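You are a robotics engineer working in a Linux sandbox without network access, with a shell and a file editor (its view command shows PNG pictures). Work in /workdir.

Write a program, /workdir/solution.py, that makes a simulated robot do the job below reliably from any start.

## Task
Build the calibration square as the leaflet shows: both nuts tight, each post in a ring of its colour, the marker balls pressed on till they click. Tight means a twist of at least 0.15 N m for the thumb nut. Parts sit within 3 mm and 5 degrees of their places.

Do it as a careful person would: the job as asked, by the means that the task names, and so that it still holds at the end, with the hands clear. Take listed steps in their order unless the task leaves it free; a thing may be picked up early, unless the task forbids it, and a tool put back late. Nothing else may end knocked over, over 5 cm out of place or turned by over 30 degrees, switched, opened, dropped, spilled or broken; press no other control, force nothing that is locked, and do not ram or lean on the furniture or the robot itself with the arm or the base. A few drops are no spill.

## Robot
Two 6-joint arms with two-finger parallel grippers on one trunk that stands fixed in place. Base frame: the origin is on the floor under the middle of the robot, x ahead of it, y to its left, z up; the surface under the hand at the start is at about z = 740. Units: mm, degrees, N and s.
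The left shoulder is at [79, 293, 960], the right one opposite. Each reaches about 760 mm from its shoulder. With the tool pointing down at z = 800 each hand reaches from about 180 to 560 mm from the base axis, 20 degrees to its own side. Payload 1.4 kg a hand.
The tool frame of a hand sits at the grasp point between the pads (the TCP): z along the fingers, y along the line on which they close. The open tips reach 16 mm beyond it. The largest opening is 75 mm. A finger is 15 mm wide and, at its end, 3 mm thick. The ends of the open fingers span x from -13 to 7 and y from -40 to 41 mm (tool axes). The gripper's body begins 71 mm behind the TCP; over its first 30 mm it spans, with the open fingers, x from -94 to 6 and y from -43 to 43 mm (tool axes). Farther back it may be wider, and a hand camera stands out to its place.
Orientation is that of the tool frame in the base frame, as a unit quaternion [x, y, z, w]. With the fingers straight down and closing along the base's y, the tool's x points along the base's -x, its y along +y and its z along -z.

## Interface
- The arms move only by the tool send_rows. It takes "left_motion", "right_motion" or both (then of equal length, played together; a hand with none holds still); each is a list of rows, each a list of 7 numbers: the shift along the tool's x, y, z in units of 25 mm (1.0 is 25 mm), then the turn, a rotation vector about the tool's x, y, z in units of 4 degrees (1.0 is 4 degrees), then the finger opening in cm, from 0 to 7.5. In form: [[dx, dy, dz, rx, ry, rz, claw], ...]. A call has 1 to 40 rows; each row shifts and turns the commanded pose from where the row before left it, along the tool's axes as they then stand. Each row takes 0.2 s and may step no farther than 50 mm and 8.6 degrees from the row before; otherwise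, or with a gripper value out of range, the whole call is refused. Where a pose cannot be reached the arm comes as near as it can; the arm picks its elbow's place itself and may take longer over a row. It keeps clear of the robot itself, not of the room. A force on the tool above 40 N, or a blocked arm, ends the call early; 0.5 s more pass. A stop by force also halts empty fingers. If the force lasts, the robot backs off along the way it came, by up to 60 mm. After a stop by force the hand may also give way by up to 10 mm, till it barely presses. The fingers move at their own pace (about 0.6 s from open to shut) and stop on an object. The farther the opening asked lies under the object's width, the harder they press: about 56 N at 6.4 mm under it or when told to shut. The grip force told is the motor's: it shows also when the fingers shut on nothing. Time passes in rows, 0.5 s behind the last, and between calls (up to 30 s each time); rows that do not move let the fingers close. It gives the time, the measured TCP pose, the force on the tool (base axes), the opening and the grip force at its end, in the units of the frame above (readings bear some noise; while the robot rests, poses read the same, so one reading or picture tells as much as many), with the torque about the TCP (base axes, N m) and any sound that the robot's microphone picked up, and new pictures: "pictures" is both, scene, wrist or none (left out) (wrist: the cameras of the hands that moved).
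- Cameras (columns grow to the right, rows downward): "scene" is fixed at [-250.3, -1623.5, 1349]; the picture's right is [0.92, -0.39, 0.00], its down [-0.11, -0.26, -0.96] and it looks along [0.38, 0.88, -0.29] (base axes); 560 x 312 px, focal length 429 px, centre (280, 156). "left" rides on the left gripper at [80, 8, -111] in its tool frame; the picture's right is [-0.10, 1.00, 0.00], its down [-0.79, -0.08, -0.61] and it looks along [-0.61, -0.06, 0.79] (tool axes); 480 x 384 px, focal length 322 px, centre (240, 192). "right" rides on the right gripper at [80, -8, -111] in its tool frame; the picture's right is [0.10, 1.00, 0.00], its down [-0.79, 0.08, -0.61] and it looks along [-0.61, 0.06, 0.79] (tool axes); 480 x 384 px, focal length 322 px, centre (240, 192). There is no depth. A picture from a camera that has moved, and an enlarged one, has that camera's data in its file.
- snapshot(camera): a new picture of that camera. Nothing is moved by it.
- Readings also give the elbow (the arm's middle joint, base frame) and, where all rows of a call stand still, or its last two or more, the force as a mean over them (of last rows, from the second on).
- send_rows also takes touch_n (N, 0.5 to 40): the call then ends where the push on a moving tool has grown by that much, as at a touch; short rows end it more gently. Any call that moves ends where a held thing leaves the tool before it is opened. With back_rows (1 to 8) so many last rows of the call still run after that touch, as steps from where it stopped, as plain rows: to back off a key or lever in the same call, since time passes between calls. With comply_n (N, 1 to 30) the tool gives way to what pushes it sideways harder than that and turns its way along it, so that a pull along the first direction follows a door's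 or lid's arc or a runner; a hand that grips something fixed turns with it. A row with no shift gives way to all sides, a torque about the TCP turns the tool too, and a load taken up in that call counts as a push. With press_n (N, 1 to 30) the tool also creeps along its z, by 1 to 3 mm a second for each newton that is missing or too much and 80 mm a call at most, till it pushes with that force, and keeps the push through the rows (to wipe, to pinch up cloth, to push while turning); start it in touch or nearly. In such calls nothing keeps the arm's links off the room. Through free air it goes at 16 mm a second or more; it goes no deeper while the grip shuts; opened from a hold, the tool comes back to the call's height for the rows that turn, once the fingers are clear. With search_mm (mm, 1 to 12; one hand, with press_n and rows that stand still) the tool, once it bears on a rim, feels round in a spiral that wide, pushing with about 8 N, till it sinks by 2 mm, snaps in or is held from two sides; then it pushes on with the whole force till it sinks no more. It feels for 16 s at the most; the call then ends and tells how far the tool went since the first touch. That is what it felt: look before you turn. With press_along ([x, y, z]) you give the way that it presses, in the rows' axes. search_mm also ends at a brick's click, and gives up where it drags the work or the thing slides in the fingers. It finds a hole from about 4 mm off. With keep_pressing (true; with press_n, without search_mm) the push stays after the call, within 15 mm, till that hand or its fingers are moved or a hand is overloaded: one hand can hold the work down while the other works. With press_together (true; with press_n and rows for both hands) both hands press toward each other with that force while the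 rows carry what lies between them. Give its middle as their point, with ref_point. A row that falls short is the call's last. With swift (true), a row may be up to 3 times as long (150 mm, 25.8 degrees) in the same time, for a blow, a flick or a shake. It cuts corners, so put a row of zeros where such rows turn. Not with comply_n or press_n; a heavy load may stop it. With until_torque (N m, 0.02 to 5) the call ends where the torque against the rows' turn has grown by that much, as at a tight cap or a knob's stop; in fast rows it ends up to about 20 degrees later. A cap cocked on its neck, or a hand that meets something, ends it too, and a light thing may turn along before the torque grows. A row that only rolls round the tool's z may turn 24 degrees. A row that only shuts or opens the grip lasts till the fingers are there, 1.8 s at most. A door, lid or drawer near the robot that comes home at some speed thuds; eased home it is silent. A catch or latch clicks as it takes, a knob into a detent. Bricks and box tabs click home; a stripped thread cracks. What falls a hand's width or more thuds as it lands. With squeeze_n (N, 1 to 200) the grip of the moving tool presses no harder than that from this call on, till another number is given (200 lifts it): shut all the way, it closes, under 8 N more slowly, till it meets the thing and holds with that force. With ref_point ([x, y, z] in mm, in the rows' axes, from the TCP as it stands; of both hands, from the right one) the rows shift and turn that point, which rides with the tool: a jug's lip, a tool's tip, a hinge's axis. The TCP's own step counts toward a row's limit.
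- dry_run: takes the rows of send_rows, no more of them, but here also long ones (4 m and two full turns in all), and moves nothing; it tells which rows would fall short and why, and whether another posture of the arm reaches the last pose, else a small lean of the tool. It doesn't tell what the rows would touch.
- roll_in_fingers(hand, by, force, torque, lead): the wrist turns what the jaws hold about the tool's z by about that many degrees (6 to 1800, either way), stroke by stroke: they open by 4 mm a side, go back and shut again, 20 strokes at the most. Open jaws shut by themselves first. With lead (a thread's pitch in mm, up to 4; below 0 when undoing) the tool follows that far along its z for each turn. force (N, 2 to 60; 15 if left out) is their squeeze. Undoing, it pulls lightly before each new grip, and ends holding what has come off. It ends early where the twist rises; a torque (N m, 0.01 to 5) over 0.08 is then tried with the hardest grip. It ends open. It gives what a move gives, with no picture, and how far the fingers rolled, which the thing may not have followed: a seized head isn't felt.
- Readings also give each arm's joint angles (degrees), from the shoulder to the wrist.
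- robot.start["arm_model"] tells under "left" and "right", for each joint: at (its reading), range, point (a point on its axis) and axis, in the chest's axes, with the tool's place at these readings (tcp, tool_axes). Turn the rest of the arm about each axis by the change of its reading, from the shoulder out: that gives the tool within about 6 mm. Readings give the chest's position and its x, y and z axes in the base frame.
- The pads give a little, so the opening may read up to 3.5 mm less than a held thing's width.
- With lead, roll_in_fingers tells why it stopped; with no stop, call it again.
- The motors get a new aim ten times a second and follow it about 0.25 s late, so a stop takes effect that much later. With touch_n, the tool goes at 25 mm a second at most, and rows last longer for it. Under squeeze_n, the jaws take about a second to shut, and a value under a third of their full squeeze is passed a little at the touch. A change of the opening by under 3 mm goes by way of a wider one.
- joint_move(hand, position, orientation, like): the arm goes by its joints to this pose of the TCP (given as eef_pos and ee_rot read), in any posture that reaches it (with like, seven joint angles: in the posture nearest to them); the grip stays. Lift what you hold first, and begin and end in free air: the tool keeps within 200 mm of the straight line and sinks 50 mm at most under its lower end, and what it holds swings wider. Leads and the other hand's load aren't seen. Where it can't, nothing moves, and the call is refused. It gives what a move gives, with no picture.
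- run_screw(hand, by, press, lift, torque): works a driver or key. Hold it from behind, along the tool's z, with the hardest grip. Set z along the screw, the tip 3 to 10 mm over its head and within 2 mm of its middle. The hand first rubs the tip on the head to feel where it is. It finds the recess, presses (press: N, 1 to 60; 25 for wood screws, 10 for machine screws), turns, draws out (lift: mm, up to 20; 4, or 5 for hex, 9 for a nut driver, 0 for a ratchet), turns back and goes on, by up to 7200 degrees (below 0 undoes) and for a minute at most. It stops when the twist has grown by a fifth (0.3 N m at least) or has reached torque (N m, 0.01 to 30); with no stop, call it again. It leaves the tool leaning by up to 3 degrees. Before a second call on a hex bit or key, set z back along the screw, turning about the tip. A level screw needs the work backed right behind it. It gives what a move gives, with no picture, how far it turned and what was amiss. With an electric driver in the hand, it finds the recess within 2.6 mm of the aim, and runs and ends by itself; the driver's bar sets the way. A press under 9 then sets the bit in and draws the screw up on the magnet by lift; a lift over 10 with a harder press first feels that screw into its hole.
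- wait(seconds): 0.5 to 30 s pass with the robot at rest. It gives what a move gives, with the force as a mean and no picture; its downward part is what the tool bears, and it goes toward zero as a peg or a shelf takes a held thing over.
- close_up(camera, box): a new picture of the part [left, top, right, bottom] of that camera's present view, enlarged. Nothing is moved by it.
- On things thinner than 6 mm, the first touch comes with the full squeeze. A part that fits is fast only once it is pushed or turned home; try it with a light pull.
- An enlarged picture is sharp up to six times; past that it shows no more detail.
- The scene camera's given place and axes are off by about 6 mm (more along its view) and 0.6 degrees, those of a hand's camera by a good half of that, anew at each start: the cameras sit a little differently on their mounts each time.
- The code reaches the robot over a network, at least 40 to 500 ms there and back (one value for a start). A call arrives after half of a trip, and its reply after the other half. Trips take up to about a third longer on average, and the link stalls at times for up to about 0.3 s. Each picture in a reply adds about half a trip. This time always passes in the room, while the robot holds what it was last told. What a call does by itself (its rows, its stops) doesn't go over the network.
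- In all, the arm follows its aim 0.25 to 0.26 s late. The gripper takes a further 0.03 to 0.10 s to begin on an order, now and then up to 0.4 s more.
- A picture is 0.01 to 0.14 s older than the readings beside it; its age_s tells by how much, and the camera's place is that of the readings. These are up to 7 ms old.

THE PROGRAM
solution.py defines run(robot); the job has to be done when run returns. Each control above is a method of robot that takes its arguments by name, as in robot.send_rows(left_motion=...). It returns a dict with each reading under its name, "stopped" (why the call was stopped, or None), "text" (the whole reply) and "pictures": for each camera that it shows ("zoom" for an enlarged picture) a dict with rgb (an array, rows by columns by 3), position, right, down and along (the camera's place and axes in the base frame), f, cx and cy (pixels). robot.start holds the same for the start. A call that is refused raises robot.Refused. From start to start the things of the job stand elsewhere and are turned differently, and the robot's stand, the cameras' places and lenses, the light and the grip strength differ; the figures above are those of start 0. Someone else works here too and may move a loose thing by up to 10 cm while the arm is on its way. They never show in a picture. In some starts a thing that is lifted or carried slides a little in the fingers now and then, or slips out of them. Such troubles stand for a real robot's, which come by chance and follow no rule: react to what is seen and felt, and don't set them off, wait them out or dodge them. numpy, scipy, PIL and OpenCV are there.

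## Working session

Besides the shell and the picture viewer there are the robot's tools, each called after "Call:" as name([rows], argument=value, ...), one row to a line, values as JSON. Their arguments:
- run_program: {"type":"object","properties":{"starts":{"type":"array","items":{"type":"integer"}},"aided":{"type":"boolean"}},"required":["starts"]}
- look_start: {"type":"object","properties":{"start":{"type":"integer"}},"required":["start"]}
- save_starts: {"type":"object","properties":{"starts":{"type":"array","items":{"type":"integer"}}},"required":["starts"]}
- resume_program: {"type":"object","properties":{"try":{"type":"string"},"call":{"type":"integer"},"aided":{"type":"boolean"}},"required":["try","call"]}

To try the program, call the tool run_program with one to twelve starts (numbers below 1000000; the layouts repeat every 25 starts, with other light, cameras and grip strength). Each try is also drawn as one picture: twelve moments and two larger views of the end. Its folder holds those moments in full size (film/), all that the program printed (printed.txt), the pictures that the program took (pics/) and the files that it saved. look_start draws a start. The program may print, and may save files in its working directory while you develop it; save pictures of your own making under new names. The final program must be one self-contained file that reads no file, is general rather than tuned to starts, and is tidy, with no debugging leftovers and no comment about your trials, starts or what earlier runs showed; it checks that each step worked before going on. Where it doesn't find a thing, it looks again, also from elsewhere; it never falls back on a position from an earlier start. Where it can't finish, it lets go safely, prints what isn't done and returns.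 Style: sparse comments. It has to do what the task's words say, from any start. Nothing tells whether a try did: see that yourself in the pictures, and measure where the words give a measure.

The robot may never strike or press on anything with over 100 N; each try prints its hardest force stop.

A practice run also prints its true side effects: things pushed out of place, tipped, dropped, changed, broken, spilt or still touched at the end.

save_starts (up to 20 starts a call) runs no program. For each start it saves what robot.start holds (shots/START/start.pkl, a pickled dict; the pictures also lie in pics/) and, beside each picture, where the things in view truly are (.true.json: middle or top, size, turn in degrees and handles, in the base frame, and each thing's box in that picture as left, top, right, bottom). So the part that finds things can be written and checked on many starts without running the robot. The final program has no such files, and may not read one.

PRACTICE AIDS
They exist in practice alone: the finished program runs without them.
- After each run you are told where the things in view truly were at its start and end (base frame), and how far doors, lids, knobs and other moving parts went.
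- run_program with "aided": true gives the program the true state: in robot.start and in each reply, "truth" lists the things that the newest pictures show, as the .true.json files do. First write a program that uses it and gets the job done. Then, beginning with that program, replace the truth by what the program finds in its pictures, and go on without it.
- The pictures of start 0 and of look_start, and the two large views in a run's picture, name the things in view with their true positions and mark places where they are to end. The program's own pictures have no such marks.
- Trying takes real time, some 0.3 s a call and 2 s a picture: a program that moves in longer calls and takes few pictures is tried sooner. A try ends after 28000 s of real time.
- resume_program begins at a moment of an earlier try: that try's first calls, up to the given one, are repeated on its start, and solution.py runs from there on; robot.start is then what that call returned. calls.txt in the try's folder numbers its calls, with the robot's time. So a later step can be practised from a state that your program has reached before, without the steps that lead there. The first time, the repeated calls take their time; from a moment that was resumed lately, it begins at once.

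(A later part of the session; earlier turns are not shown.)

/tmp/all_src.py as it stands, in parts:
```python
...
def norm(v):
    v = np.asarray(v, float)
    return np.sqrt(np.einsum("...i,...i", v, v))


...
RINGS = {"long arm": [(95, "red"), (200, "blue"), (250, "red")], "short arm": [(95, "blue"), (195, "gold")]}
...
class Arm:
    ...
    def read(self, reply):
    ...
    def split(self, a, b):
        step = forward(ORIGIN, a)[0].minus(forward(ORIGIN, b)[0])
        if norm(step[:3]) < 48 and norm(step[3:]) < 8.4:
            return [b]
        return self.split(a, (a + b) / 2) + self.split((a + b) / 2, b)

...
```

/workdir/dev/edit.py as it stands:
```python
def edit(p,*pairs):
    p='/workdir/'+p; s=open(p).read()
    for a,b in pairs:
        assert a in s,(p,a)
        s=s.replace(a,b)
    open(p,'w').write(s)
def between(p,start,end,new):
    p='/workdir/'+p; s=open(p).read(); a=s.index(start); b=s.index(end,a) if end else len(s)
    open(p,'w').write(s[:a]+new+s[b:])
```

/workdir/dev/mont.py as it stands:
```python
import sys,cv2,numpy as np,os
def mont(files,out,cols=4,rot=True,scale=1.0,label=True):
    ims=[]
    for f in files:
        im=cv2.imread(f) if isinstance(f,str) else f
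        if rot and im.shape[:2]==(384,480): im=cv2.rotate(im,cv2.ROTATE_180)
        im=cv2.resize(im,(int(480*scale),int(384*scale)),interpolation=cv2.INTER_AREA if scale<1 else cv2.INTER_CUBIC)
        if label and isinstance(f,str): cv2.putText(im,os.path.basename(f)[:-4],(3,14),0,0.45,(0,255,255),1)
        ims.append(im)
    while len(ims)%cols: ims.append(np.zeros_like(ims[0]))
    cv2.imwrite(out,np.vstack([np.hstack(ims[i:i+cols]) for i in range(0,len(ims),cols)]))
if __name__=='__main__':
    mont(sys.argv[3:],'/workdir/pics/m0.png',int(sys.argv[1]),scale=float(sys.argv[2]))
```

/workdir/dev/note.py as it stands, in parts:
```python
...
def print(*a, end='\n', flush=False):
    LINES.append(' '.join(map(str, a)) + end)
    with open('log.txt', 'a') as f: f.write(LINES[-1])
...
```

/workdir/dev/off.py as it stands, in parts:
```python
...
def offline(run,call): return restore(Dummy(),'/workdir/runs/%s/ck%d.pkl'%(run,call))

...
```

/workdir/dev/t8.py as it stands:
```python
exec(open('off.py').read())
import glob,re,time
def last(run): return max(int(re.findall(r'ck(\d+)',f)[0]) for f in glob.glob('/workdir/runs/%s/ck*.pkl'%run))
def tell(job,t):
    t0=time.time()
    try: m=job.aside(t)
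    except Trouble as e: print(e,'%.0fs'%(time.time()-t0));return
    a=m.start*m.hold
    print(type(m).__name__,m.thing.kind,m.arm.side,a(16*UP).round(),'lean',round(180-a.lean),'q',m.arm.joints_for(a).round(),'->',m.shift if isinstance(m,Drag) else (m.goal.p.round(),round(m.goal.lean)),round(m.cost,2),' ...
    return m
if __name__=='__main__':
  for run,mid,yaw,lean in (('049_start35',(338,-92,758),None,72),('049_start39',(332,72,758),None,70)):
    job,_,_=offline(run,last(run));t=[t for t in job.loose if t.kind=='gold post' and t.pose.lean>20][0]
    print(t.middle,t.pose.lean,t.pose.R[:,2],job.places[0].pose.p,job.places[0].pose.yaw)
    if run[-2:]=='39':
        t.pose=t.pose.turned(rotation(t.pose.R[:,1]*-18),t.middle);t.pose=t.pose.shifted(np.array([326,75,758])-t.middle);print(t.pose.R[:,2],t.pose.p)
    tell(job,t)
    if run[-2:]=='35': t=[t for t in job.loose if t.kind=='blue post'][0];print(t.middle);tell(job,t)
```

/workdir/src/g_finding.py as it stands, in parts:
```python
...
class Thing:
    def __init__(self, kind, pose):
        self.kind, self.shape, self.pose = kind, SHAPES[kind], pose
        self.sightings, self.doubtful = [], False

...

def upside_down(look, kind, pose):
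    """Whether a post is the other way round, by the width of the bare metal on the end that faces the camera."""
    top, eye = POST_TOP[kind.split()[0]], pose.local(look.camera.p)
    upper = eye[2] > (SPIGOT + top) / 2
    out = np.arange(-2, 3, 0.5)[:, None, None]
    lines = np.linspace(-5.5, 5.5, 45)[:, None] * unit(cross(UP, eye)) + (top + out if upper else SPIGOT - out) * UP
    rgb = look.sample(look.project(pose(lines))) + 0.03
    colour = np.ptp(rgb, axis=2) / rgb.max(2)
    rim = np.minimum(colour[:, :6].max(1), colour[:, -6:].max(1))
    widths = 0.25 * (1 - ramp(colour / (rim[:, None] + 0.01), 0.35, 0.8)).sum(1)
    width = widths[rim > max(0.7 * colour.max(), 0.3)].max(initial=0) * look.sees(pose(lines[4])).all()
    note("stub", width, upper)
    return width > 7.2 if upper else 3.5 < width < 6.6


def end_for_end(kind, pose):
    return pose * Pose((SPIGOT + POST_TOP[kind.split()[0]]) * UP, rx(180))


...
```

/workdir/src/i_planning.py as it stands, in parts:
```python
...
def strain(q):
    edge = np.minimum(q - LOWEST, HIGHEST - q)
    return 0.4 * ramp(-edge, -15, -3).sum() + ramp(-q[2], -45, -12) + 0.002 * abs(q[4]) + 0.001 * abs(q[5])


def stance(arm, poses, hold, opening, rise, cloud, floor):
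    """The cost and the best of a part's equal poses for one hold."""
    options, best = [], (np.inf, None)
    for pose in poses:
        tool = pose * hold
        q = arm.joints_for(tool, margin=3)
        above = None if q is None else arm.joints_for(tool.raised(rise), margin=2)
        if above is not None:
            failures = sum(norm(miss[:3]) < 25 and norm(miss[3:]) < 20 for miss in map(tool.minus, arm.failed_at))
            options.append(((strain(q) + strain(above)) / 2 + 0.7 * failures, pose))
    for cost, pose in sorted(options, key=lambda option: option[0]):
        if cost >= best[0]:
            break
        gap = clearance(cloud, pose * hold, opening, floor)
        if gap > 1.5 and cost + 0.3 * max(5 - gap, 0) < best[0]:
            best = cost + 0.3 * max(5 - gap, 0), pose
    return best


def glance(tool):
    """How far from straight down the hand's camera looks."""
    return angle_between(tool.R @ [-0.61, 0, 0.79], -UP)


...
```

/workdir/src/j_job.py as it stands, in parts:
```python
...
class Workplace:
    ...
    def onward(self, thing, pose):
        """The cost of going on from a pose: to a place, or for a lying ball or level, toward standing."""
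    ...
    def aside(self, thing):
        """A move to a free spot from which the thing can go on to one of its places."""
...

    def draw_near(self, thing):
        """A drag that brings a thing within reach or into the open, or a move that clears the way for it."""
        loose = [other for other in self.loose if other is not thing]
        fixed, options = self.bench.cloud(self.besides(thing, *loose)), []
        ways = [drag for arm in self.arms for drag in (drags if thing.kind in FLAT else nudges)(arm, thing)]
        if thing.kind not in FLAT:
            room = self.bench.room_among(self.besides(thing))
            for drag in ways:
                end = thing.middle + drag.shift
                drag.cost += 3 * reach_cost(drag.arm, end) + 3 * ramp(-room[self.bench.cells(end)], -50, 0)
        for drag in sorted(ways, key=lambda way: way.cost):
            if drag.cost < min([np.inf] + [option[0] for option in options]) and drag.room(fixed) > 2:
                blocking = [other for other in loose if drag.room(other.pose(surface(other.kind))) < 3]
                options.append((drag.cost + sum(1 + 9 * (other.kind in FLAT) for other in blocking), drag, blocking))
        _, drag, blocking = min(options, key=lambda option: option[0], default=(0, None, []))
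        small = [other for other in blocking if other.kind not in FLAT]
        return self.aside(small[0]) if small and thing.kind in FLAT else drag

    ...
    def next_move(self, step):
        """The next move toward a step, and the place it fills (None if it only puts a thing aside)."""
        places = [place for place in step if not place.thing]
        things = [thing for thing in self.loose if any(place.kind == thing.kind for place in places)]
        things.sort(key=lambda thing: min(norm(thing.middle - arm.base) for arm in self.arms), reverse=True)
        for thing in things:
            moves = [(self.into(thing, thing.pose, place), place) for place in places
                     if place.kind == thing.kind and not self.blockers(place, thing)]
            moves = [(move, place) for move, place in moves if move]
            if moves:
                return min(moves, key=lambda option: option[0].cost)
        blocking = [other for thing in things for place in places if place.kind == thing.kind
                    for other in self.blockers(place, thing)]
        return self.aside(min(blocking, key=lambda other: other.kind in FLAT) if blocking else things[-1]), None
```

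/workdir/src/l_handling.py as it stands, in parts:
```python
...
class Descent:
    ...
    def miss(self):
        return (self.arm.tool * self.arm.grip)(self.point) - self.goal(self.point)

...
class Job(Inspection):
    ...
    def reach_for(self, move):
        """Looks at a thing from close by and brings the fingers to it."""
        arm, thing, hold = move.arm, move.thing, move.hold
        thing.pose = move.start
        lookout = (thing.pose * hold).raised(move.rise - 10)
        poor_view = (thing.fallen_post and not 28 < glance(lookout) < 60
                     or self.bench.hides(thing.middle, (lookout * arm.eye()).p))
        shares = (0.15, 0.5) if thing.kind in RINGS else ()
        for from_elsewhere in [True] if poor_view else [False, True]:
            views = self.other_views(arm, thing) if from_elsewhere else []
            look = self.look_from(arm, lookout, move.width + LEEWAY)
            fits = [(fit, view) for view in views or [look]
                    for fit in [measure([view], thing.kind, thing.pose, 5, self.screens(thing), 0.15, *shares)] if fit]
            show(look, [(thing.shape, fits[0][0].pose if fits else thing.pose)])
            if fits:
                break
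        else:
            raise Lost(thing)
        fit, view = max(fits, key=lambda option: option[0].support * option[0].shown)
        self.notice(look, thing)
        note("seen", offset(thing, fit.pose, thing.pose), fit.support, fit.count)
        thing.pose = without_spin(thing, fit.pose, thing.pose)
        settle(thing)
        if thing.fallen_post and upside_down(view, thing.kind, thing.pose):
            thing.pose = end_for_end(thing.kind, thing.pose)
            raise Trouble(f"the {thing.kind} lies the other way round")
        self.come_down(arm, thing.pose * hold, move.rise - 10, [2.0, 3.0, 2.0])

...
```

Call:
run_program(starts=[52,65,66,68,69])

```text
start 52: the program ran to its end; ended at 2229 s after 953 calls; force stops 0; side effects: none; picture: runs/052_start52/film.png
truly, at the start (base frame, mm): corner piece middle [384.0, -66.0, 756.0], turned -171.0 degrees; long arm middle [565.0, -157.0, 750.0], turned -77.0 degrees; short arm middle [420.0, 51.0, 750.0], turned -160.0 degrees; spirit level middle [556.0, 84.0, 749.0], turned -72.0 degrees; spirit level middle [457.0, 276.0, 749.0], turned 94.0 degrees; tall gold post middle [612.0, -400.0, 786.0], turned -88.0 degrees; short red post middle [609.0, -534.0, 759.0], turned 78.0 degrees; medium blue post middle [569.0, -446.0, 775.0], turned -88.0 degrees; short red post middle [473.0, -166.0, 759.0], turned -55.0 degrees; medium blue post middle [611.0, -355.0, 775.0], turned -88.0 degrees; tall gold post middle [614.0, -445.0, 786.0], turned -88.0 degrees; thumb nut middle [647.0, 228.0, 747.0], turned -35.0 degrees; thumb nut middle [645.0, 132.0, 747.0], turned -46.0 degrees; marker ball middle [359.0, -208.0, 754.0], turned 52.0 degrees; marker ball middle [542.0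, -509.0, 754.0], turned -160.0 degrees; marker ball middle [482.0, -296.0, 754.0], turned 106.0 degrees
truly, at the end (base frame, mm): corner piece middle [349.0, -72.0, 756.0], turned -1.0 degrees; long arm middle [464.0, -99.0, 750.0], turned 0.0 degrees; short arm middle [321.0, 17.0, 750.0], turned 90.0 degrees; spirit level middle [468.0, -99.0, 762.0], turned 0.0 degrees; tall gold post middle [320.0, -99.0, 789.0], turned -37.0 degrees; short red post middle [571.0, -98.0, 768.0], turned 11.0 degrees; medium blue post middle [321.0, -4.0, 777.0], turned -114.0 degrees; short red post middle [415.0, -99.0, 768.0], turned -53.0 degrees; medium blue post middle [521.0, -98.0, 777.0], turned -40.0 degrees; tall gold post middle [322.0, 96.0, 788.0], turned -23.0 degrees; thumb nut middle [322.0, -47.0, 767.0], turned -127.0 degrees; thumb nut middle [373.0, -100.0, 767.0], turned -174.0 degrees; marker ball middle [571.0, -98.0, 796.0], turned 59.0 degrees; marker ball middle [320.0, -99.0, 836.0], turned 7.0 degrees; marker ball middle [322.0, 96.0, 836.0], turned -92.0 degrees; marker ball middle [521.0, -98.0, 814.0], turned -108.0 degrees
moves 27 aside 4 descents 39 | REGRIP [-1.0 0.4 1.3 0.0 0.4 -0.2] 0.84 | REGRIP [0.3 0.1 -0.4 -0.0 3.9 0.0] 0.83 | TROUBLE: the level is not where it should be | HEARD thud | TROUBLE: the held thing left the tool | TROUBLE: the held thing left the tool | REGRIP [4.1 0.2 -0.4 0.0 9.0 0.0] 0.79 | REGRIP [-1.1 0.2 2.2 0.0 -0.5 0.0] 0.88 | TROUBLE: the red post does not go in | REGRIP [0.3 0.6 3.4 -0.0 7.2 -0.0] 0.86 | REGRIP [0.2 -0.0 -0.1 -0.0 0.5 -0.0] 1.0 | REGRIP [0.1 0.5 -0.4 0.0 0.2 0.0] 0.96 | REGRIP [-1.0 0.5 2.4 0.1 -0.1 0.1] 0.74 | RESULT True []

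start 65: the program ran to its end; ended at 2043 s after 755 calls; force stops 0; side effects: none; picture: runs/052_start65/film.png
truly, at the start (base frame, mm): corner piece middle [234.0, -170.0, 756.0], turned 153.0 degrees; long arm middle [474.0, -153.0, 750.0], turned -86.0 degrees; short arm middle [452.0, 118.0, 750.0], turned -15.0 degrees; spirit level middle [328.0, 30.0, 749.0], turned 163.0 degrees; spirit level middle [368.0, 304.0, 749.0], turned -40.0 degrees; tall gold post middle [553.0, -401.0, 786.0], turned -104.0 degrees; short red post middle [351.0, -106.0, 759.0], turned -49.0 degrees; medium blue post middle [498.0, -434.0, 775.0], turned -104.0 degrees; short red post middle [621.0, -329.0, 759.0], turned 48.0 degrees; medium blue post middle [564.0, -358.0, 775.0], turned -104.0 degrees; tall gold post middle [542.0, -445.0, 786.0], turned -104.0 degrees; thumb nut middle [367.0, -28.0, 747.0], turned -173.0 degrees; thumb nut middle [298.0, -74.0, 747.0], turned -47.0 degrees; marker ball middle [546.0, -262.0, 754.0], turned 44.0 degrees; marker ball middle [283.0, -282.0, 754.0], turned 99.0 degrees; marker ball middle [275.0, -431.0, 754.0], turned 174.0 degrees
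truly, at the end (base frame, mm): corner piece middle [325.0, 10.0, 756.0], turned -91.0 degrees; long arm middle [297.0, -105.0, 750.0], turned -90.0 degrees; short arm middle [415.0, 35.0, 750.0], turned -1.0 degrees; spirit level middle [297.0, -109.0, 762.0], turned -91.0 degrees; spirit level middle [444.0, 35.0, 762.0], turned -2.0 degrees; tall gold post middle [298.0, 38.0, 789.0], turned 8.0 degrees; short red post middle [297.0, -56.0, 768.0], turned -32.0 degrees; medium blue post middle [394.0, 36.0, 777.0], turned -109.0 degrees; medium blue post middle [297.0, -161.0, 777.0], turned -171.0 degrees; tall gold post middle [494.0, 33.0, 788.0], turned 172.0 degrees; thumb nut middle [297.0, -14.0, 767.0], turned 130.0 degrees; thumb nut middle [350.0, 37.0, 767.0], turned -50.0 degrees; marker ball middle [297.0, -56.0, 796.0], turned 137.0 degrees; marker ball middle [494.0, 33.0, 836.0], turned 82.0 degrees; marker ball middle [394.0, 36.0, 814.0], turned 173.0 degrees; marker ball middle [298.0, 38.0, 836.0], turned -118.0 degrees
moves 26 aside 4 descents 25 | TROUBLE: the held thing left the tool | HEARD thud, thud | TROUBLE: the held thing left the tool | TROUBLE: the gold post lies the other way round | REGRIP [1.2 0.4 1.9 -0.0 8.6 -0.0] 0.87 | RESULT True []

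start 66: the program ran to its end; ended at 2636 s after 969 calls; force stops 0; side effects: none; picture: runs/052_start66/film.png
truly, at the start (base frame, mm): corner piece middle [357.0, -109.0, 756.0], turned -157.0 degrees; long arm middle [557.0, -146.0, 750.0], turned 84.0 degrees; short arm middle [463.0, 74.0, 750.0], turned 1.0 degrees; spirit level middle [357.0, -16.0, 749.0], turned -16.0 degrees; spirit level middle [491.0, 159.0, 749.0], turned 48.0 degrees; tall gold post middle [462.0, -500.0, 786.0], turned -94.0 degrees; short red post middle [321.0, -204.0, 759.0], turned -36.0 degrees; medium blue post middle [414.0, -542.0, 775.0], turned -94.0 degrees; short red post middle [386.0, -230.0, 759.0], turned -21.0 degrees; medium blue post middle [465.0, -455.0, 775.0], turned -94.0 degrees; tall gold post middle [459.0, -545.0, 786.0], turned -94.0 degrees; thumb nut middle [448.0, -98.0, 747.0], turned 76.0 degrees; thumb nut middle [618.0, -66.0, 747.0], turned -10.0 degrees; marker ball middle [529.0, -489.0, 754.0], turned -5.0 degrees; marker ball middle [521.0, -391.0, 754.0], turned -31.0 degrees; marker ball middle [452.0, -233.0, 754.0], turned -57.0 degrees
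truly, at the end (base frame, mm): corner piece middle [338.0, -118.0, 756.0], turned -16.0 degrees; long arm middle [442.0, -176.0, 750.0], turned -16.0 degrees; short arm middle [336.0, -26.0, 750.0], turned 74.0 degrees; spirit level middle [445.0, -177.0, 762.0], turned -16.0 degrees; tall gold post middle [358.0, 50.0, 788.0], turned -160.0 degrees; short red post middle [395.0, -163.0, 768.0], turned -64.0 degrees; medium blue post middle [330.0, -46.0, 777.0], turned -52.0 degrees; short red post middle [544.0, -205.0, 768.0], turned -80.0 degrees; medium blue post middle [496.0, -192.0, 777.0], turned -146.0 degrees; tall gold post middle [303.0, -137.0, 789.0], turned 54.0 degrees; thumb nut middle [318.0, -88.0, 767.0], turned 53.0 degrees; thumb nut middle [354.0, -152.0, 767.0], turned -52.0 degrees; marker ball middle [330.0, -46.0, 814.0], turned 154.0 degrees; marker ball middle [395.0, -163.0, 796.0], turned -26.0 degrees; marker ball middle [496.0, -192.0, 814.0], turned -107.0 degrees; marker ball middle [544.0, -205.0, 796.0], turned 113.0 degrees
moves 38 aside 12 descents 35 | TROUBLE: the held thing left the tool | TROUBLE: the level is not where it should be | REGRIP [0.4 0.3 1.0 0.0 3.2 0.0] 0.98 | TROUBLE: the held thing left the tool | TROUBLE: the held thing left the tool | TROUBLE: the red post lies the other way round | TROUBLE: the red post lies the other way round | TROUBLE: the red post lies the other way round | TROUBLE: the red post lies the other way round | TROUBLE: the red post lies the other way round | TROUBLE: the red post lies the other way round | REGRIP [-0.4 0.0 1.5 0.0 8.6 0.0] 0.86 | REGRIP [-0.4 -0.0 0.4 0.0 0.0 0.0] 1.0 | REGRIP [-0.1 0.0 0.2 0.0 -0.0 0.0] 1.0 | REGRIP [-0.1 0.0 0.2 -0.0 -0.0 -0.0] 0.95 | RESULT True []

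start 68: the program ran to its end; ended at 3125 s after 1349 calls; force stops 1, the hardest at 40 N; side effects: none; picture: runs/052_start68/film.png
truly, at the start (base frame, mm): corner piece middle [382.0, -122.0, 756.0], turned 87.0 degrees; long arm middle [622.0, 36.0, 750.0], turned -74.0 degrees; short arm middle [496.0, 254.0, 750.0], turned -178.0 degrees; spirit level middle [500.0, 352.0, 749.0], turned -166.0 degrees; spirit level middle [346.0, 182.0, 749.0], turned 19.0 degrees; tall gold post middle [652.0, -319.0, 786.0], turned -95.0 degrees; short red post middle [339.0, -306.0, 759.0], turned 16.0 degrees; medium blue post middle [604.0, -360.0, 775.0], turned -95.0 degrees; short red post middle [596.0, -191.0, 759.0], turned -26.0 degrees; medium blue post middle [656.0, -274.0, 775.0], turned -95.0 degrees; tall gold post middle [648.0, -364.0, 786.0], turned -95.0 degrees; thumb nut middle [393.0, 53.0, 747.0], turned 165.0 degrees; thumb nut middle [393.0, 105.0, 747.0], turned 9.0 degrees; marker ball middle [367.0, -49.0, 754.0], turned -174.0 degrees; marker ball middle [502.0, -87.0, 754.0], turned -68.0 degrees; marker ball middle [410.0, -245.0, 754.0], turned -66.0 degrees
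truly, at the end (base frame, mm): corner piece middle [344.0, -111.0, 756.0], turned -1.0 degrees; long arm middle [460.0, -139.0, 750.0], turned 0.0 degrees; short arm middle [317.0, -22.0, 750.0], turned 90.0 degrees; spirit level middle [317.0, 6.0, 762.0], turned 90.0 degrees; spirit level middle [463.0, -139.0, 762.0], turned 0.0 degrees; tall gold post middle [317.0, 57.0, 788.0], turned 2.0 degrees; short red post middle [411.0, -139.0, 768.0], turned 17.0 degrees; medium blue post middle [517.0, -139.0, 777.0], turned -97.0 degrees; short red post middle [566.0, -139.0, 768.0], turned -172.0 degrees; medium blue post middle [317.0, -43.0, 777.0], turned -54.0 degrees; tall gold post middle [316.0, -139.0, 789.0], turned -62.0 degrees; thumb nut middle [368.0, -139.0, 767.0], turned 56.0 degrees; thumb nut middle [317.0, -87.0, 767.0], turned 11.0 degrees; marker ball middle [411.0, -139.0, 796.0], turned 177.0 degrees; marker ball middle [517.0, -139.0, 814.0], turned 30.0 degrees; marker ball middle [316.0, -139.0, 836.0], turned -49.0 degrees
nnot see the long arm in the fingers | REGRIP [7.7 0.0 10.1 0.0 9.0 0.0] 0.41 | REGRIP [1.1 0.0 0.7 -0.0 1.6 -0.0] 0.49 | TROUBLE: cannot see the long arm in the fingers | REGRIP [0.4 -0.1 -0.2 0.2 0.4 0.4] 0.59 | REGRIP [2.7 0.2 3.2 -0.2 6.1 -0.3] 0.42 | TROUBLE: cannot see the long arm in the fingers | REGRIP [0.5 0.2 -0.4 -0.1 0.4 0.1] 0.63 | TROUBLE: cannot see the long arm in the fingers | REGRIP [0.5 0.3 -0.4 -0.1 0.4 -0.1] 0.59 | HEARD thud | TROUBLE: the held thing left the tool | TROUBLE: the level is not where it should be | TROUBLE: the held thing left the tool | REGRIP [-0.5 0.2 4.0 -0.0 0.5 0.0] 0.9 | TROUBLE: the held thing left the tool | TROUBLE: the red post is not where it should be | REGRIP [-0.7 -0.2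 -4.1 0.0 0.3 0.0] 0.91 | REGRIP [2.0 -0.0 -0.2 -0.0 7.8 -0.0] 0.9 | TROUBLE: the red post does not go in | TROUBLE: stopped in row 3 (right hand): the force on the tool passed its limit at 40 N (the readings are from  | REGRIP [1.8 0.5 3.4 -0.0 -1.1 1.0] 0.72 | REGRIP [-0.5 0.0 -0.6 0.0 -13.9 0.0] 0.85 | TROUBLE: the red post is not where it should be | RESULT True []

start 69: the program ran to its end; ended at 2763 s after 1083 calls; force stops 0; side effects: none; picture: runs/052_start69/film.png
truly, at the start (base frame, mm): corner piece middle [409.0, -56.0, 756.0], turned 62.0 degrees; long arm middle [623.0, -191.0, 750.0], turned 98.0 degrees; short arm middle [455.0, 204.0, 750.0], turned 18.0 degrees; spirit level middle [552.0, -25.0, 749.0], turned 149.0 degrees; spirit level middle [537.0, 58.0, 749.0], turned -121.0 degrees; tall gold post middle [630.0, -402.0, 786.0], turned -88.0 degrees; short red post middle [442.0, -290.0, 759.0], turned 34.0 degrees; medium blue post middle [586.0, -449.0, 775.0], turned -88.0 degrees; short red post middle [484.0, -199.0, 759.0], turned 132.0 degrees; medium blue post middle [629.0, -357.0, 775.0], turned -88.0 degrees; tall gold post middle [631.0, -447.0, 786.0], turned -88.0 degrees; thumb nut middle [529.0, -113.0, 747.0], turned -85.0 degrees; thumb nut middle [540.0, 121.0, 747.0], turned 69.0 degrees; marker ball middle [477.0, -153.0, 754.0], turned 86.0 degrees; marker ball middle [543.0, -527.0, 754.0], turned 139.0 degrees; marker ball middle [538.0, -576.0, 754.0], turned -125.0 degrees
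truly, at the end (base frame, mm): corner piece middle [363.0, -78.0, 756.0], turned -44.0 degrees; long arm middle [428.0, -178.0, 750.0], turned -43.0 degrees; short arm middle [405.0, 4.0, 750.0], turned 46.0 degrees; spirit level middle [431.0, -179.0, 762.0], turned 137.0 degrees; spirit level middle [426.0, 26.0, 762.0], turned -135.0 degrees; short red post middle [506.0, -251.0, 768.0], turned 58.0 degrees; short red post middle [393.0, -144.0, 768.0], turned 146.0 degrees; medium blue post middle [470.0, -216.0, 777.0], turned -58.0 degrees; tall gold post middle [461.0, 61.0, 788.0], turned 76.0 degrees; thumb nut middle [362.0, -115.0, 767.0], turned 9.0 degrees; thumb nut middle [360.0, -41.0, 767.0], turned -63.0 degrees; marker ball middle [393.0, -144.0, 796.0], turned 102.0 degrees; marker ball middle [324.0, -79.0, 836.0], turned -165.0 degrees; marker ball middle [506.0, -251.0, 796.0], turned -84.0 degrees; marker ball middle [461.0, 61.0, 836.0], turned -136.0 degrees; marker ball middle [391.0, -10.0, 814.0], turned -154.0 degrees
moves 37 aside 14 descents 42 | TROUBLE: the short arm is not where it should be | REGRIP [-0.8 0.1 3.3 0.0 -3.3 0.0] 0.87 | TROUBLE: the held thing left the tool | REGRIP [-0.1 0.3 0.3 0.1 -0.4 0.2] 0.59 | TROUBLE: the level is not where it should be | REGRIP [-0.1 -0.0 -0.1 -0.0 -0.1 -0.0] 0.5 | REGRIP [-0.8 -0.2 -0.1 0.0 -14.0 0.1] 0.82 | REGRIP [-0.3 -0.3 0.0 -0.0 -3.8 -0.1] 0.79 | HEARD thud | TROUBLE: the held thing left the tool | REGRIP [0.1 0.0 0.7 0.0 -1.2 0.0] 0.83 | TROUBLE: the held thing left the tool | REGRIP [0.4 0.3 1.1 0.0 8.5 0.0] 0.9 | REGRIP [-0.5 0.1 0.9 0.0 0.0 0.0] 1.0 | REGRIP [-0.5 0.1 0.5 0.0 0.1 0.0] 1.0 | REGRIP [-0.2 0.0 0.2 0.0 -0.0 0.0] 1.0 | REGRIP [-0.1 -0.0 0.1 -0.0 0.0 -0.0] 1.0 | REGRIP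 [-0.0 0.0 0.1 0.0 -0.0 0.0] 1.0 | REGRIP [-0.0 -0.0 0.1 -0.0 0.0 -0.0] 1.0 | REGRIP [0.1 0.3 0.0 0.0 -0.7 0.0] 0.85 | RESULT True []
```

```bash
cd /workdir; grep -n "MOVE\|TROUBLE\|REGRIP\|^ grip\|\] grip\|closed" runs/052_start68/log.txt | head -50 | cut -c1-140; echo; grep -n "stub\|MOVE red" runs/052_start66/log.txt | cut -c1-120 | tail -24
```

```text
3:[ck28 81s] MOVE corner piece right place [402.0 -153.0 740.0] [310.0 -140.0 740.0] 0.09 0.0
5: closed 31.6 [0.3 0.7 0.1]
6:[ck33 125s] grip [-0.2 0.1 0.9 0.1 0.1 0.2] 0.97 270
10:[v3][ck41 140s] MOVE short arm left place [606.1 258.5 740.0] [309.6 -140.9 740.0] 0.05 0.0
12: closed 32.1 [0.7 0.9 0.7]
13:[ck47 157s] grip [0.5 0.1 -0.4 -0.0 -0.2 -0.3] 0.89 346
22:[v6][ck67 196s] MOVE long arm left aside [576.8 172.7 740.0] [356.5 260.0 740.0] 2.02 39.0
24: closed 32.0 [-0.7 0.5 -0.4]
25:[ck72 218s] grip [0.6 0.0 -0.3 0.2 0.3 0.3] 0.5 293
26:[v8] REGRIP [0.5 -0.0 -0.2 0.3 0.3 0.3] 0.48
27: grip [0.1 -0.0 -0.1 0.0 0.0 -0.0] 0.49 290
31:[v10][ck83 239s] MOVE long arm left place [360.3 259.9 740.0] [309.7 -140.7 740.0] 1.03 30.0
33: closed 32.0 [0.1 0.4 0.5]
34:[ck88 250s] grip [0.5 0.2 -0.2 -0.0 0.3 -0.0] 0.53 314
35:[v12] REGRIP [0.7 0.2 -0.3 -0.1 0.4 0.0] 0.58
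36: grip [-0.1 -0.0 0.1 -0.0 0.0 0.0] 0.53 311
42: grip [0.0 0.0 0.0 0.0 0.0 0.0] 0.0 0
43:[v14] REGRIP [1.7 -0.1 2.3 0.1 4.2 0.2] 0.57
44: grip [-0.1 0.0 0.1 -0.0 -0.0 -0.0] 0.48 284
50: grip [0.0 0.0 0.0 0.0 0.0 0.0] 0.0 0
51:[v16] TROUBLE: cannot see the long arm in the fingers 
54:[v17][ck137 352s] MOVE long arm left place [413.0 301.0 740.0] [312.0 -141.2 740.0] 1.86 30.0
56: closed 31.8 [1.9 -1.9 -0.4]
57:[ck142 362s] grip [0.5 0.2 -0.2 -0.0 0.6 0.1] 0.62 368
63: grip [0.0 0.0 0.0 0.0 0.0 0.0] 0.0 0
64:[v20] TROUBLE: cannot see the long arm in the fingers 
67:[v21][ck171 422s] MOVE long arm left place [413.5 301.7 740.0] [312.1 -141.2 740.0] 2.56 30.0
69: closed 31.6 [0.9 -0.7 0.0]
70:[ck176 433s] grip [0.6 0.3 -0.2 -0.0 0.6 -0.1] 0.62 370
76: grip [0.0 0.0 0.0 0.0 0.0 0.0] 0.0 0
77:[v24] TROUBLE: cannot see the long arm in the fingers 
80:[v25][ck208 500s] MOVE long arm left place [410.8 303.1 740.0] [312.0 -141.4 740.0] 3.26 30.0
82: closed 31.7 [-0.3 0.7 -1.2]
83:[ck213 511s] grip [0.7 0.1 -0.5 0.1 0.2 0.1] 0.57 331
84:[v27] REGRIP [0.8 0.1 -0.6 0.1 0.2 0.1] 0.6
85: grip [-0.0 -0.0 -0.0 0.0 -0.0 0.0] 0.54 316
91: grip [0.0 0.0 0.0 0.0 0.0 0.0] 0.0 0
92:[v29] REGRIP [2.3 -0.0 2.5 0.0 4.8 0.0] 0.59
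93: grip [0.0 -0.0 0.1 0.0 0.1 -0.0] 0.55 324
99: grip [0.0 0.0 0.0 0.0 0.0 0.0] 0.0 0
100:[v31] TROUBLE: cannot see the long arm in the fingers 
103:[v32][ck271 632s] MOVE long arm left place [412.7 302.7 740.0] [312.0 -141.7 740.0] 3.97 30.0
105: closed 32.0 [0.7 -0.1 -0.3]
106:[ck276 644s] grip [0.3 0.1 -0.2 0.0 0.2 0.1] 0.62 369
112: grip [0.0 0.0 0.0 0.0 0.0 0.0] 0.0 0
113:[v35] REGRIP [7.7 0.0 10.1 0.0 9.0 0.0] 0.41
114: grip [0.1 0.1 -0.1 -0.0 0.0 -0.0] 0.48 286
120: grip [0.0 0.0 0.0 0.0 0.0 0.0] 0.0 0
121:[v37] REGRIP [1.1 0.0 0.7 -0.0 1.6 -0.0] 0.49
122: grip [-0.0 0.0 -0.0 0.0 -0.0 -0.0] 0.0 0

187:[v53][ck593 1532s] MOVE red post right place [392.0 -232.5 740.0] [401.4 -165.6 749.0] 0.26 0.0
196:[ck613 1588s] MOVE red post right place [326.8 -206.2 740.0] [401.4 -165.6 749.0] 0.28 0.0
205:[v57][ck627 1621s] MOVE red post right aside [416.8 -233.3 746.5] [463.1 -329.8 746.5] 3.18 36.0
207: stub 4.8008947 False
209:[ck634 1668s] MOVE red post right place [455.6 -218.8 746.5] [550.7 -209.6 749.0] 2.71 48.0
211: stub 7.81561 True
213:[ck641 1685s] MOVE red post right aside [417.3 -233.2 746.5] [463.1 -329.8 746.5] 4.73 36.0
215: stub 5.7675953 False
217:[ck648 1734s] MOVE red post right place [455.5 -218.5 746.5] [550.7 -209.6 749.0] 4.11 48.0
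219: stub 7.872415 True
221:[ck655 1752s] MOVE red post right aside [417.2 -233.2 746.5] [463.1 -329.8 746.5] 6.12 36.0
223: stub 5.3976936 False
225:[ck662 1802s] MOVE red post right place [455.6 -218.8 746.5] [550.7 -209.6 749.0] 5.51 48.0
227: stub 8.005018 True
229:[ck669 1820s] MOVE red post right aside [417.2 -233.0 746.5] [463.1 -329.8 746.5] 7.56 36.0
231: stub 7.9625683 False
238: stub 5.195509 True
245: stub 5.195433 True
253:[v72][ck716 1982s] MOVE red post right aside [463.4 -330.5 746.5] [309.8 -283.1 746.5] 0.58 6.0
255: stub 8.087783 False
260:[v75][ck728 2046s] MOVE red post right place [310.0 -283.5 746.5] [549.6 -210.1 749.0] 2.17 48.0
262: stub 8.696774 False
```

```bash
cd /workdir; grep -n "passed its limit" -B22 -A3 runs/052_start68/log.txt | cut -c1-150
```

```text
485-[v133]   hover 1 [-0.3 0.1 0.3]
486- -0.9,-0.5,3.4 HEARD snap
487- -0.6,-0.2,0.8 flat short arm [0.6 -0.4 0.2 0.0 0.0 -0.1] 0.85 150
488- sits ball [-0.0 0.1 0.3 -0.0 -0.0 0.0] 1.0 64
489-[v134][ck1224 2777s] MOVE ball right aside [497.2 -90.1 746.9] [380.0 -260.0 740.0] 1.44 48.0
490-[v135] seen [-1.4 1.2 -0.1 0.0 -0.0 0.2] 0.64 41
491- closed 18.5 [0.7 -2.2 0.4]
492-[ck1229 2792s] grip [0.0 0.1 0.2 0.0 -0.0 0.0] 0.85 29
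493-[v136]   hover 0 [-1.5 0.6 -0.0]
494- left at [0.5 0.3 -0.1 -0.0 0.0 0.0] 0.97 62
495-[v137][ck1236 2808s] MOVE ball right place [380.2 -259.7 740.0] [509.7 -143.2 799.0] 0.09 0.0
496-[v138] seen [-0.2 0.2 0.0 -0.0 0.0 0.0] 0.89 76
497- closed 18.7 [0.6 -0.9 0.5]
498-[ck1241 2820s] grip [0.4 0.1 0.3 0.0 -0.0 0.0] 0.87 55
499- flat long arm [1.8 1.2 0.2 0.0 -0.0 1.1] 0.86 303
500- post [-0.1 0.5 0.0 -0.0 0.0 0.0] 1.0 40
501-[v139]   hover 3 [0.5 -0.3 1.5]
502- -0.5,-0.8,5.3 0.0,-0.6,1.4 HEARD snap
503- 0.0,-0.4,0.1 flat long arm [0.2 -0.6 1.2 0.0 -0.0 -0.1] 0.85 335
504- sits ball [-0.0 0.1 0.6 -0.0 -0.0 0.0] 1.0 64
505-[v140][ck1253 2844s] MOVE ball right aside [741.7 -242.9 740.0] [420.0 -240.0 740.0] 3.11 48.0
506-[v141] seen [15.1 0.8 1.0 0.0 -0.0 0.0] 0.89 50
507: TROUBLE: stopped in row 3 (right hand): the force on the tool passed its limit at 40 N (the readings are from after the stop); the commanded pose
508-[ck1260 2857s] MOVE ball right aside [756.8 -242.1 740.0] [420.0 -240.0 740.0] 5.32 42.0
509-[v142][v143] seen [-5.1 0.4 -0.0 0.0 -0.0 0.0] 0.95 90
510-   again [1.8 -4.5 -0.3]
```

```bash
cd /workdir; sed -n '31,53p;122,175p' runs/052_start68/log.txt | cut -c1-150; python dev/mont.py 3 0.5 runs/052_start68/v012.jpg runs/052_start68/v013.jpg runs/052_start68/v014.jpg runs/052_start68/v016.jpg  runs/052_start68/v019.jpg runs/052_start68/v020.jpg
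```

```text
[v10][ck83 239s] MOVE long arm left place [360.3 259.9 740.0] [309.7 -140.7 740.0] 1.03 30.0
[v11] seen [0.3 0.2 -0.2 0.0 0.1 0.0] 0.67 386
 closed 32.0 [0.1 0.4 0.5]
[ck88 250s] grip [0.5 0.2 -0.2 -0.0 0.3 -0.0] 0.53 314
[v12] REGRIP [0.7 0.2 -0.3 -0.1 0.4 0.0] 0.58
 grip [-0.1 -0.0 0.1 -0.0 0.0 0.0] 0.53 311
 flat corner piece [1.5 -0.3 -0.2 -0.0 0.1 0.2] 0.93 197
[v13]   hover 5 [0.3 0.1 0.3]
 0.7,-0.6,22.6 0.6,-0.7,22.1  pushed 5 [-1.8 1.1 16.7] [-2.4 3.5 -2.0]
 -0.5,0.6,15.7  pushed 5 [-0.8 0.7 11.5] [-7.6 7.7 0.1]
 -0.4,0.5,10.4   sunk [0.7 -0.8 0.2] [-1.1 -1.8 1.8]
 grip [0.0 0.0 0.0 0.0 0.0 0.0] 0.0 0
[v14] REGRIP [1.7 -0.1 2.3 0.1 4.2 0.2] 0.57
 grip [-0.1 0.0 0.1 -0.0 -0.0 -0.0] 0.48 284
 flat corner piece [0.6 0.0 -0.1 -0.0 0.1 0.2] 0.94 197
[v15]   hover 3 [0.6 -0.3 -0.3]
 0.7,-0.7,23.0  pushed 5 [-1.0 1.0 17.9] [3.3 -5.9 1.4]
 -0.7,0.8,17.5  pushed 5 [-1.6 0.9 17.3] [-3.0 3.4 0.9]
   sunk [0.3 0.1 -0.2] [-3.0 3.4 0.9]
 grip [0.0 0.0 0.0 0.0 0.0 0.0] 0.0 0
[v16] TROUBLE: cannot see the long arm in the fingers 
   hover 0 [1.8 -1.4 2.8]
 3.8,-2.9,12.0 left at [-0.3 -0.9 0.0 0.2 -0.2 -0.6] 0.73 416
 grip [-0.0 0.0 -0.0 0.0 -0.0 -0.0] 0.0 0
 flat corner piece [0.3 0.5 -0.1 -0.0 0.1 -0.0] 0.95 174
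[v38]   hover 6 [0.6 -1.6 2.8]
 0.6,-1.6,23.3 1.3,-2.2,21.4  pushed 5 [0.2 -1.9 19.1] [-1.0 2.0 0.0]
 1.8,-2.8,18.4  pushed 5 [1.6 -2.8 17.9] [0.6 -0.8 0.5]
   sunk [-0.7 -0.3 -0.2] [0.6 -0.8 0.5]
 grip [0.0 0.0 0.0 0.0 0.0 0.0] 0.0 0
[v39] TROUBLE: cannot see the long arm in the fingers 
   hover 2 [0.7 -1.2 1.0]
 0.6,-0.6,7.4 0.7,-0.4,2.2 0.5,-0.8,0.3 left at [0.8 -0.2 0.5 0.3 -0.1 -0.1] 0.62 357
[v40][ck339 774s] MOVE long arm left place [410.7 303.8 740.0] [311.8 -141.0 740.0] 4.66 30.0
[v41] seen [0.1 0.2 -0.0 0.0 0.0 0.1] 0.76 438
 closed 31.7 [-0.8 0.6 0.3]
[ck344 785s] grip [0.3 -0.1 -0.1 0.1 0.4 0.5] 0.55 321
[v42] REGRIP [0.4 -0.1 -0.2 0.2 0.4 0.4] 0.59
 grip [-0.0 -0.0 0.1 0.1 0.0 -0.0] 0.58 343
 flat corner piece [0.1 -0.1 -0.1 -0.0 0.0 0.2] 0.94 210
[v43]   hover 6 [-0.4 0.1 1.7]
 -0.0,-0.4,22.9 0.9,-2.2,22.7  pushed 5 [-0.1 -1.1 17.7] [-0.8 0.8 0.7]
 0.9,-1.6,17.8  pushed 5 [0.5 -1.7 17.6] [0.0 -0.1 0.0]
   sunk [-0.3 -0.1 -0.3] [0.0 -0.1 0.0]
 grip [0.0 0.0 0.0 0.0 0.0 0.0] 0.0 0
[v44] REGRIP [2.7 0.2 3.2 -0.2 6.1 -0.3] 0.42
 grip [0.1 0.0 -0.0 -0.1 0.0 0.0] 0.54 322
 flat corner piece [1.5 1.4 0.0 -0.0 0.1 -0.9] 0.82 174
[v45]   hover 6 [0.6 -0.2 -0.7]
 0.9,-0.6,20.8 1.4,-1.7,20.4  pushed 5 [-0.0 -1.3 17.4] [-2.4 4.0 0.3]
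 2.8,-2.0,17.2  pushed 5 [1.7 -2.6 16.9] [-0.5 0.4 1.6]
   sunk [-0.4 -0.8 -0.1] [-0.5 0.4 1.6]
 grip [0.0 0.0 0.0 0.0 0.0 0.0] 0.0 0
[v46] TROUBLE: cannot see the long arm in the fingers 
   hover 3 [2.3 -1.2 2.6]
 3.2,-2.4,9.4 3.0,-2.1,3.9 3.0,-2.2,0.4 3.0,-2.3,0.1 left at [0.4 -1.0 0.7 0.2 -0.1 -0.3] 0.71 415
[v47][ck403 910s] MOVE long arm left place [375.2 323.1 740.0] [313.0 -139.4 740.0] 5.35 30.0
[v48] seen [0.1 0.4 0.0 0.0 0.0 0.1] 0.74 424
 closed 32.0 [0.7 -0.3 0.2]
[ck408 921s] grip [0.2 0.2 -0.3 -0.0 0.3 0.0] 0.5 298
[v49] REGRIP [0.5 0.2 -0.4 -0.1 0.4 0.1] 0.63
 grip [-0.1 0.0 0.1 -0.1 0.0 0.0] 0.59 348
 flat corner piece [-1.3 -1.4 -0.1 -0.0 0.0 1.0] 0.92 201
[v50]   hover 2 [-0.1 0.4 -0.7]
 0.3,-0.4,23.2  pushed 5 [-0.7 -0.1 20.5] [0.6 -0.9 0.7]
 0.0,-0.2,19.9  pushed 5 [-1.7 -0.2 17.5] [-5.7 8.0 -0.1]
 0.3,0.0,17.9   sunk [0.2 -0.0 -0.2] [-4.3 6.6 -0.7]
 grip [0.0 0.0 0.0 0.0 0.0 0.0] 0.0 0
[v51] TROUBLE: cannot see the long arm in the fingers 
   hover 0 [2.2 -1.7 2.5]
 3.6,-2.5,12.0 left at [-0.1 0.2 0.2 0.2 -0.2 -0.4] 0.74 418
[v52][ck437 982s] MOVE long arm left place [411.6 301.9 740.0] [312.2 -141.2 740.0] 6.06 30.0
[v53] seen [-0.0 0.2 0.1 0.0 0.0 0.0] 0.77 440
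 closed 32.1 [-0.2 0.1 0.1]
[ck442 993s] grip [0.4 0.3 -0.3 -0.0 0.4 -0.1] 0.57 335
[v54] REGRIP [0.5 0.3 -0.4 -0.1 0.4 -0.1] 0.59
 grip [-0.0 0.0 0.0 -0.0 0.0 0.0] 0.55 326
```

View /workdir/pics/m0.png

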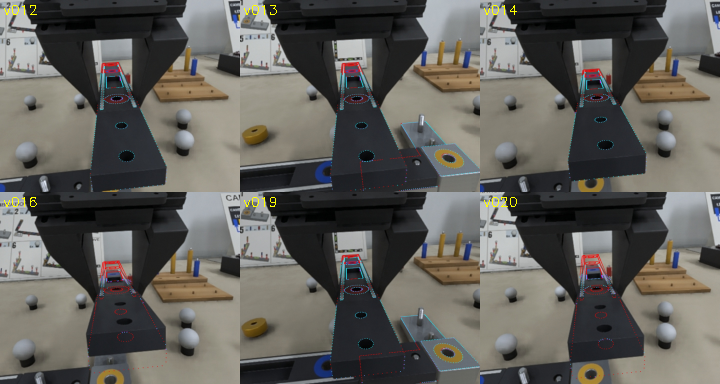

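```bash
cd /workdir; python - <<'E'
import pickle
log=pickle.load(open('runs/052_start68/log.pkl','rb'))
for i,(n,a,r) in enumerate(log):
    if 'passed its limit' in str(r.get('stopped')):
        for j in (i-2,i-1,i):
            r=log[j][2];print(j,len(log[j][1].get('right_motion',[])),r['right_eef_pos'],r['right_ft_force'],r['right_moment'],r['right_joint angles'])
        print(r['text'][:700]); print([[round(x,2) for x in row] for row in log[i][1]['right_motion'][:6]])
E
sed -n '505,520p' runs/052_start68/log.txt | cut -c1-150;  python dev/mont.py 2 0.6 runs/052_start68/v141.jpg runs/052_start68/v143.jpg
```

```text
1254 24 [747.7, -236.6, 823.4] [-7.4, -0.2, 1.5] [0.04, -0.05, 0.03] [7.8, 80.1, 0.0, 23.4, 26.1, 105.9, 20.3]
1255 9 [725.3, -241.0, 769.4] [-36.5, -6.1, 1.6] [0.03, -0.05, 0.0] [7.9, 81.5, 0.0, 29.0, 25.5, 106.5, 20.4]
1256 13 [724.9, -242.8, 766.9] [-1.5, -0.6, -0.5] [-0.01, 0.04, 0.03] [7.6, 82.1, 0.0, 28.2, 25.9, 106.1, 20.0]
time_s: 2852.9
left_eef_pos: [264.7, 443.3, 1011.8]
left_ee_rot: [-0.301, 0.953, 0.008, 0.024]
left_ft_force: [0.1, -0.3, -0.5]
left_moment: [0.04, -0.01, 0.0]
left_width: 30.1
left_grasp_force: 0.0
left_joint angles: [-35.0, 2.4, 0.0, 94.5, 80.2, 90.0, 0.1]
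left_elbow: [85.2, 317.0, 1222.2]
right_eef_pos: [724.9, -242.8, 766.9]
right_ee_rot: [0.15, 0.908, -0.038, 0.389]
right_ft_force: [-1.5, -0.6, -0.5]
right_moment: [-0.01, 0.04, 0.03]
right_width: 33.8
right_grasp_force: 0.0
right_joint angles: [7.6, 82.1, 0.0, 28.2, 25.9, 106.1, 20.0]
right_elbow: [340.5, -263.6, 993.4]
right joints allow a turn about the tool's z of: [100.0, -20.0]
chest position: [-0.0, 0.1, 960.0]
chest axes: [[1.0, 
[[-0.69, 0.06, -0.16, -0.23, -0.4, 0.09, 3.4], [-1.0, 0.07, -0.26, -0.33, -0.6, 0.12, 3.4], [-0.68, 0.04, -0.18, -0.23, -0.41, 0.07, 3.4], [0.0, -0.0, -0.0, 0.0, -0.0, 0.0, 3.4], [1.0, 0.19, 0.26, 0.32, 0.41, 0.04, 3.4], [0.0, 0.0, 0.0, 0.0, 0.0, -0.0, 3.4]]
[v140][ck1253 2844s] MOVE ball right aside [741.7 -242.9 740.0] [420.0 -240.0 740.0] 3.11 48.0
[v141] seen [15.1 0.8 1.0 0.0 -0.0 0.0] 0.89 50
 TROUBLE: stopped in row 3 (right hand): the force on the tool passed its limit at 40 N (the readings are from after the stop); the commanded pose is 
[ck1260 2857s] MOVE ball right aside [756.8 -242.1 740.0] [420.0 -240.0 740.0] 5.32 42.0
[v142][v143] seen [-5.1 0.4 -0.0 0.0 -0.0 0.0] 0.95 90
   again [1.8 -4.5 -0.3]
 closed 19.3 [-0.4 -1.6 -1.1]
[ck1271 2886s] grip [0.4 0.2 0.2 0.0 -0.0 0.0] 0.25 15
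[v144] REGRIP [1.8 0.5 3.4 -0.0 -1.1 1.0] 0.72
 grip [0.2 -0.2 -0.0 -0.0 -0.2 0.1] 0.72 49
[v145]   hover 0 [-0.4 -0.7 -1.4]
 left at [1.0 -0.9 -0.5 -0.3 0.1 0.0] 0.81 69 {'stops so far': '1, the hardest at 40 N'}
[v146][ck1282 2910s] MOVE ball right place [420.6 -241.5 740.0] [561.6 -141.9 781.0] 0.37 12.0
[v147] seen [1.3 1.7 -0.0 0.0 0.0 0.0] 0.83 63
 closed 18.9 [0.0 0.8 1.6]
[ck1287 2926s] grip [0.0 0.1 0.1 -0.0 -0.2 -0.0] 0.79 41
```

View /workdir/pics/m0.png

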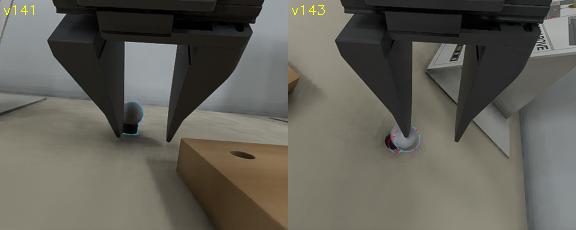

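```bash
cd /workdir/dev; python - <<'E'
from edit import edit, between
edit('src/g_finding.py',
("""def upside_down(look, kind, pose):
    \"\"\"Whether a post is the other way round, by the width of the bare metal on the end that faces the camera.\"\"\"
""","""def ends_agree(look, kind, pose):
    \"\"\"A vote against (below 0) or for a post's direction, by the bare metal on the end that faces the camera.\"\"\"
"""),
("""    return width > 7.2 if upper else 3.5 < width < 6.6
""","""    spigot = 2 if width > 7.2 else -1 if 3.5 < width < 6.6 else 0
    return -spigot if upper else spigot
"""),
("self.sightings, self.doubtful = [], False","self.sightings, self.doubtful, self.votes = [], False, 0"))
edit('src/l_handling.py',
("""        if thing.fallen_post and upside_down(view, thing.kind, thing.pose):
            thing.pose = end_for_end(thing.kind, thing.pose)
""","""        thing.votes += ends_agree(view, thing.kind, thing.pose) if thing.fallen_post else 0
        if thing.votes < 0:
            thing.pose, thing.votes = end_for_end(thing.kind, thing.pose), -thing.votes
"""))
edit('src/i_planning.py',
("""            failures = sum(norm(miss[:3]) < 25 and norm(miss[3:]) < 20 for miss in map(tool.minus, arm.failed_at))
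            options.append(((strain(q) + strain(above)) / 2 + 0.7 * failures, pose))
""","""            options.append(((strain(q) + strain(above)) / 2 + 0.7 * failures(arm, tool), pose))
"""),
("""def stance(arm,""","""def failures(arm, tool):
    return sum(norm(miss[:3]) < 25 and norm(miss[3:]) < 20 for miss in map(tool.minus, arm.failed_at))


def stance(arm,"""))
edit('src/j_job.py',
("""            if moves:
                return min(moves, key=lambda option: option[0].cost)
""","""            if moves:
                move, place = min(moves, key=lambda option: option[0].cost)
                detour = self.detour(move)
                return (detour, None) if detour else (move, place)
"""),
("""    def draw_near(self, thing):""","""    def detour(self, move):
        \"\"\"For an awkward hold, a move aside from where the thing can be taken in a better one.\"\"\"
        thing, tool = move.thing, move.goal * move.hold
        if failures(move.arm, tool) or thing.kind in RINGS and glance(tool) > 60:
            with contextlib.suppress(Trouble):
                other = self.aside(thing)
                if other.thing is thing and other.goal and self.onward(thing, other.goal) < move.cost - 0.5:
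                    return other
        return None

    def draw_near(self, thing):"""))
E
cat > t10.py <<'E'
exec(open('t8.py').read().split("if __name__")[0])
def nm(job,step):
    t0=time.time();m,p=job.next_move(job.steps[step]);print(m.thing.kind,m.arm.side,bool(p),round(m.cost,2),m.goal.p.round(),round(m.goal.yaw),round(180-(m.goal*m.hold).lean),'%.0fs'%(time.time()-t0));return m,p
for ck in (67,83):
    job,_,_=offline('052_start68',ck)
    for i in range(4):
        m,p=nm(job,1)
        if p: break
        m.thing.pose=m.goal
m.arm.failed_at.append(m.goal*m.hold);nm(job,1)
E
python t10.py; grep -h "MOVE \(long\|short\) arm .* place" ../runs/04[89]_*/log.txt ../runs/05*/log.txt | awk '{print $NF}' | sort -n | uniq -c; sed -n '176,200p' ../runs/052_start68/log.txt | grep MOVE
```

```text
long arm left False 2.02 [356. 260. 740.] 0 39 10s
long arm left True 1.04 [ 310. -141.  740.] 0 30 7s
long arm left True 1.03 [ 310. -141.  740.] 0 30 7s
long arm left True 1.73 [ 310. -141.  740.] 0 30 8s
     63 0.0
     18 12.0
     11 24.0
     19 30.0
[v56][ck463 1036s] MOVE nut right place [386.6 51.7 740.0] [364.3 -139.7 765.5] 0.06 0.0
[v59][ck480 1075s] MOVE nut left place [386.9 104.2 740.0] [311.9 -88.5 765.5] 0.07 0.0
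```

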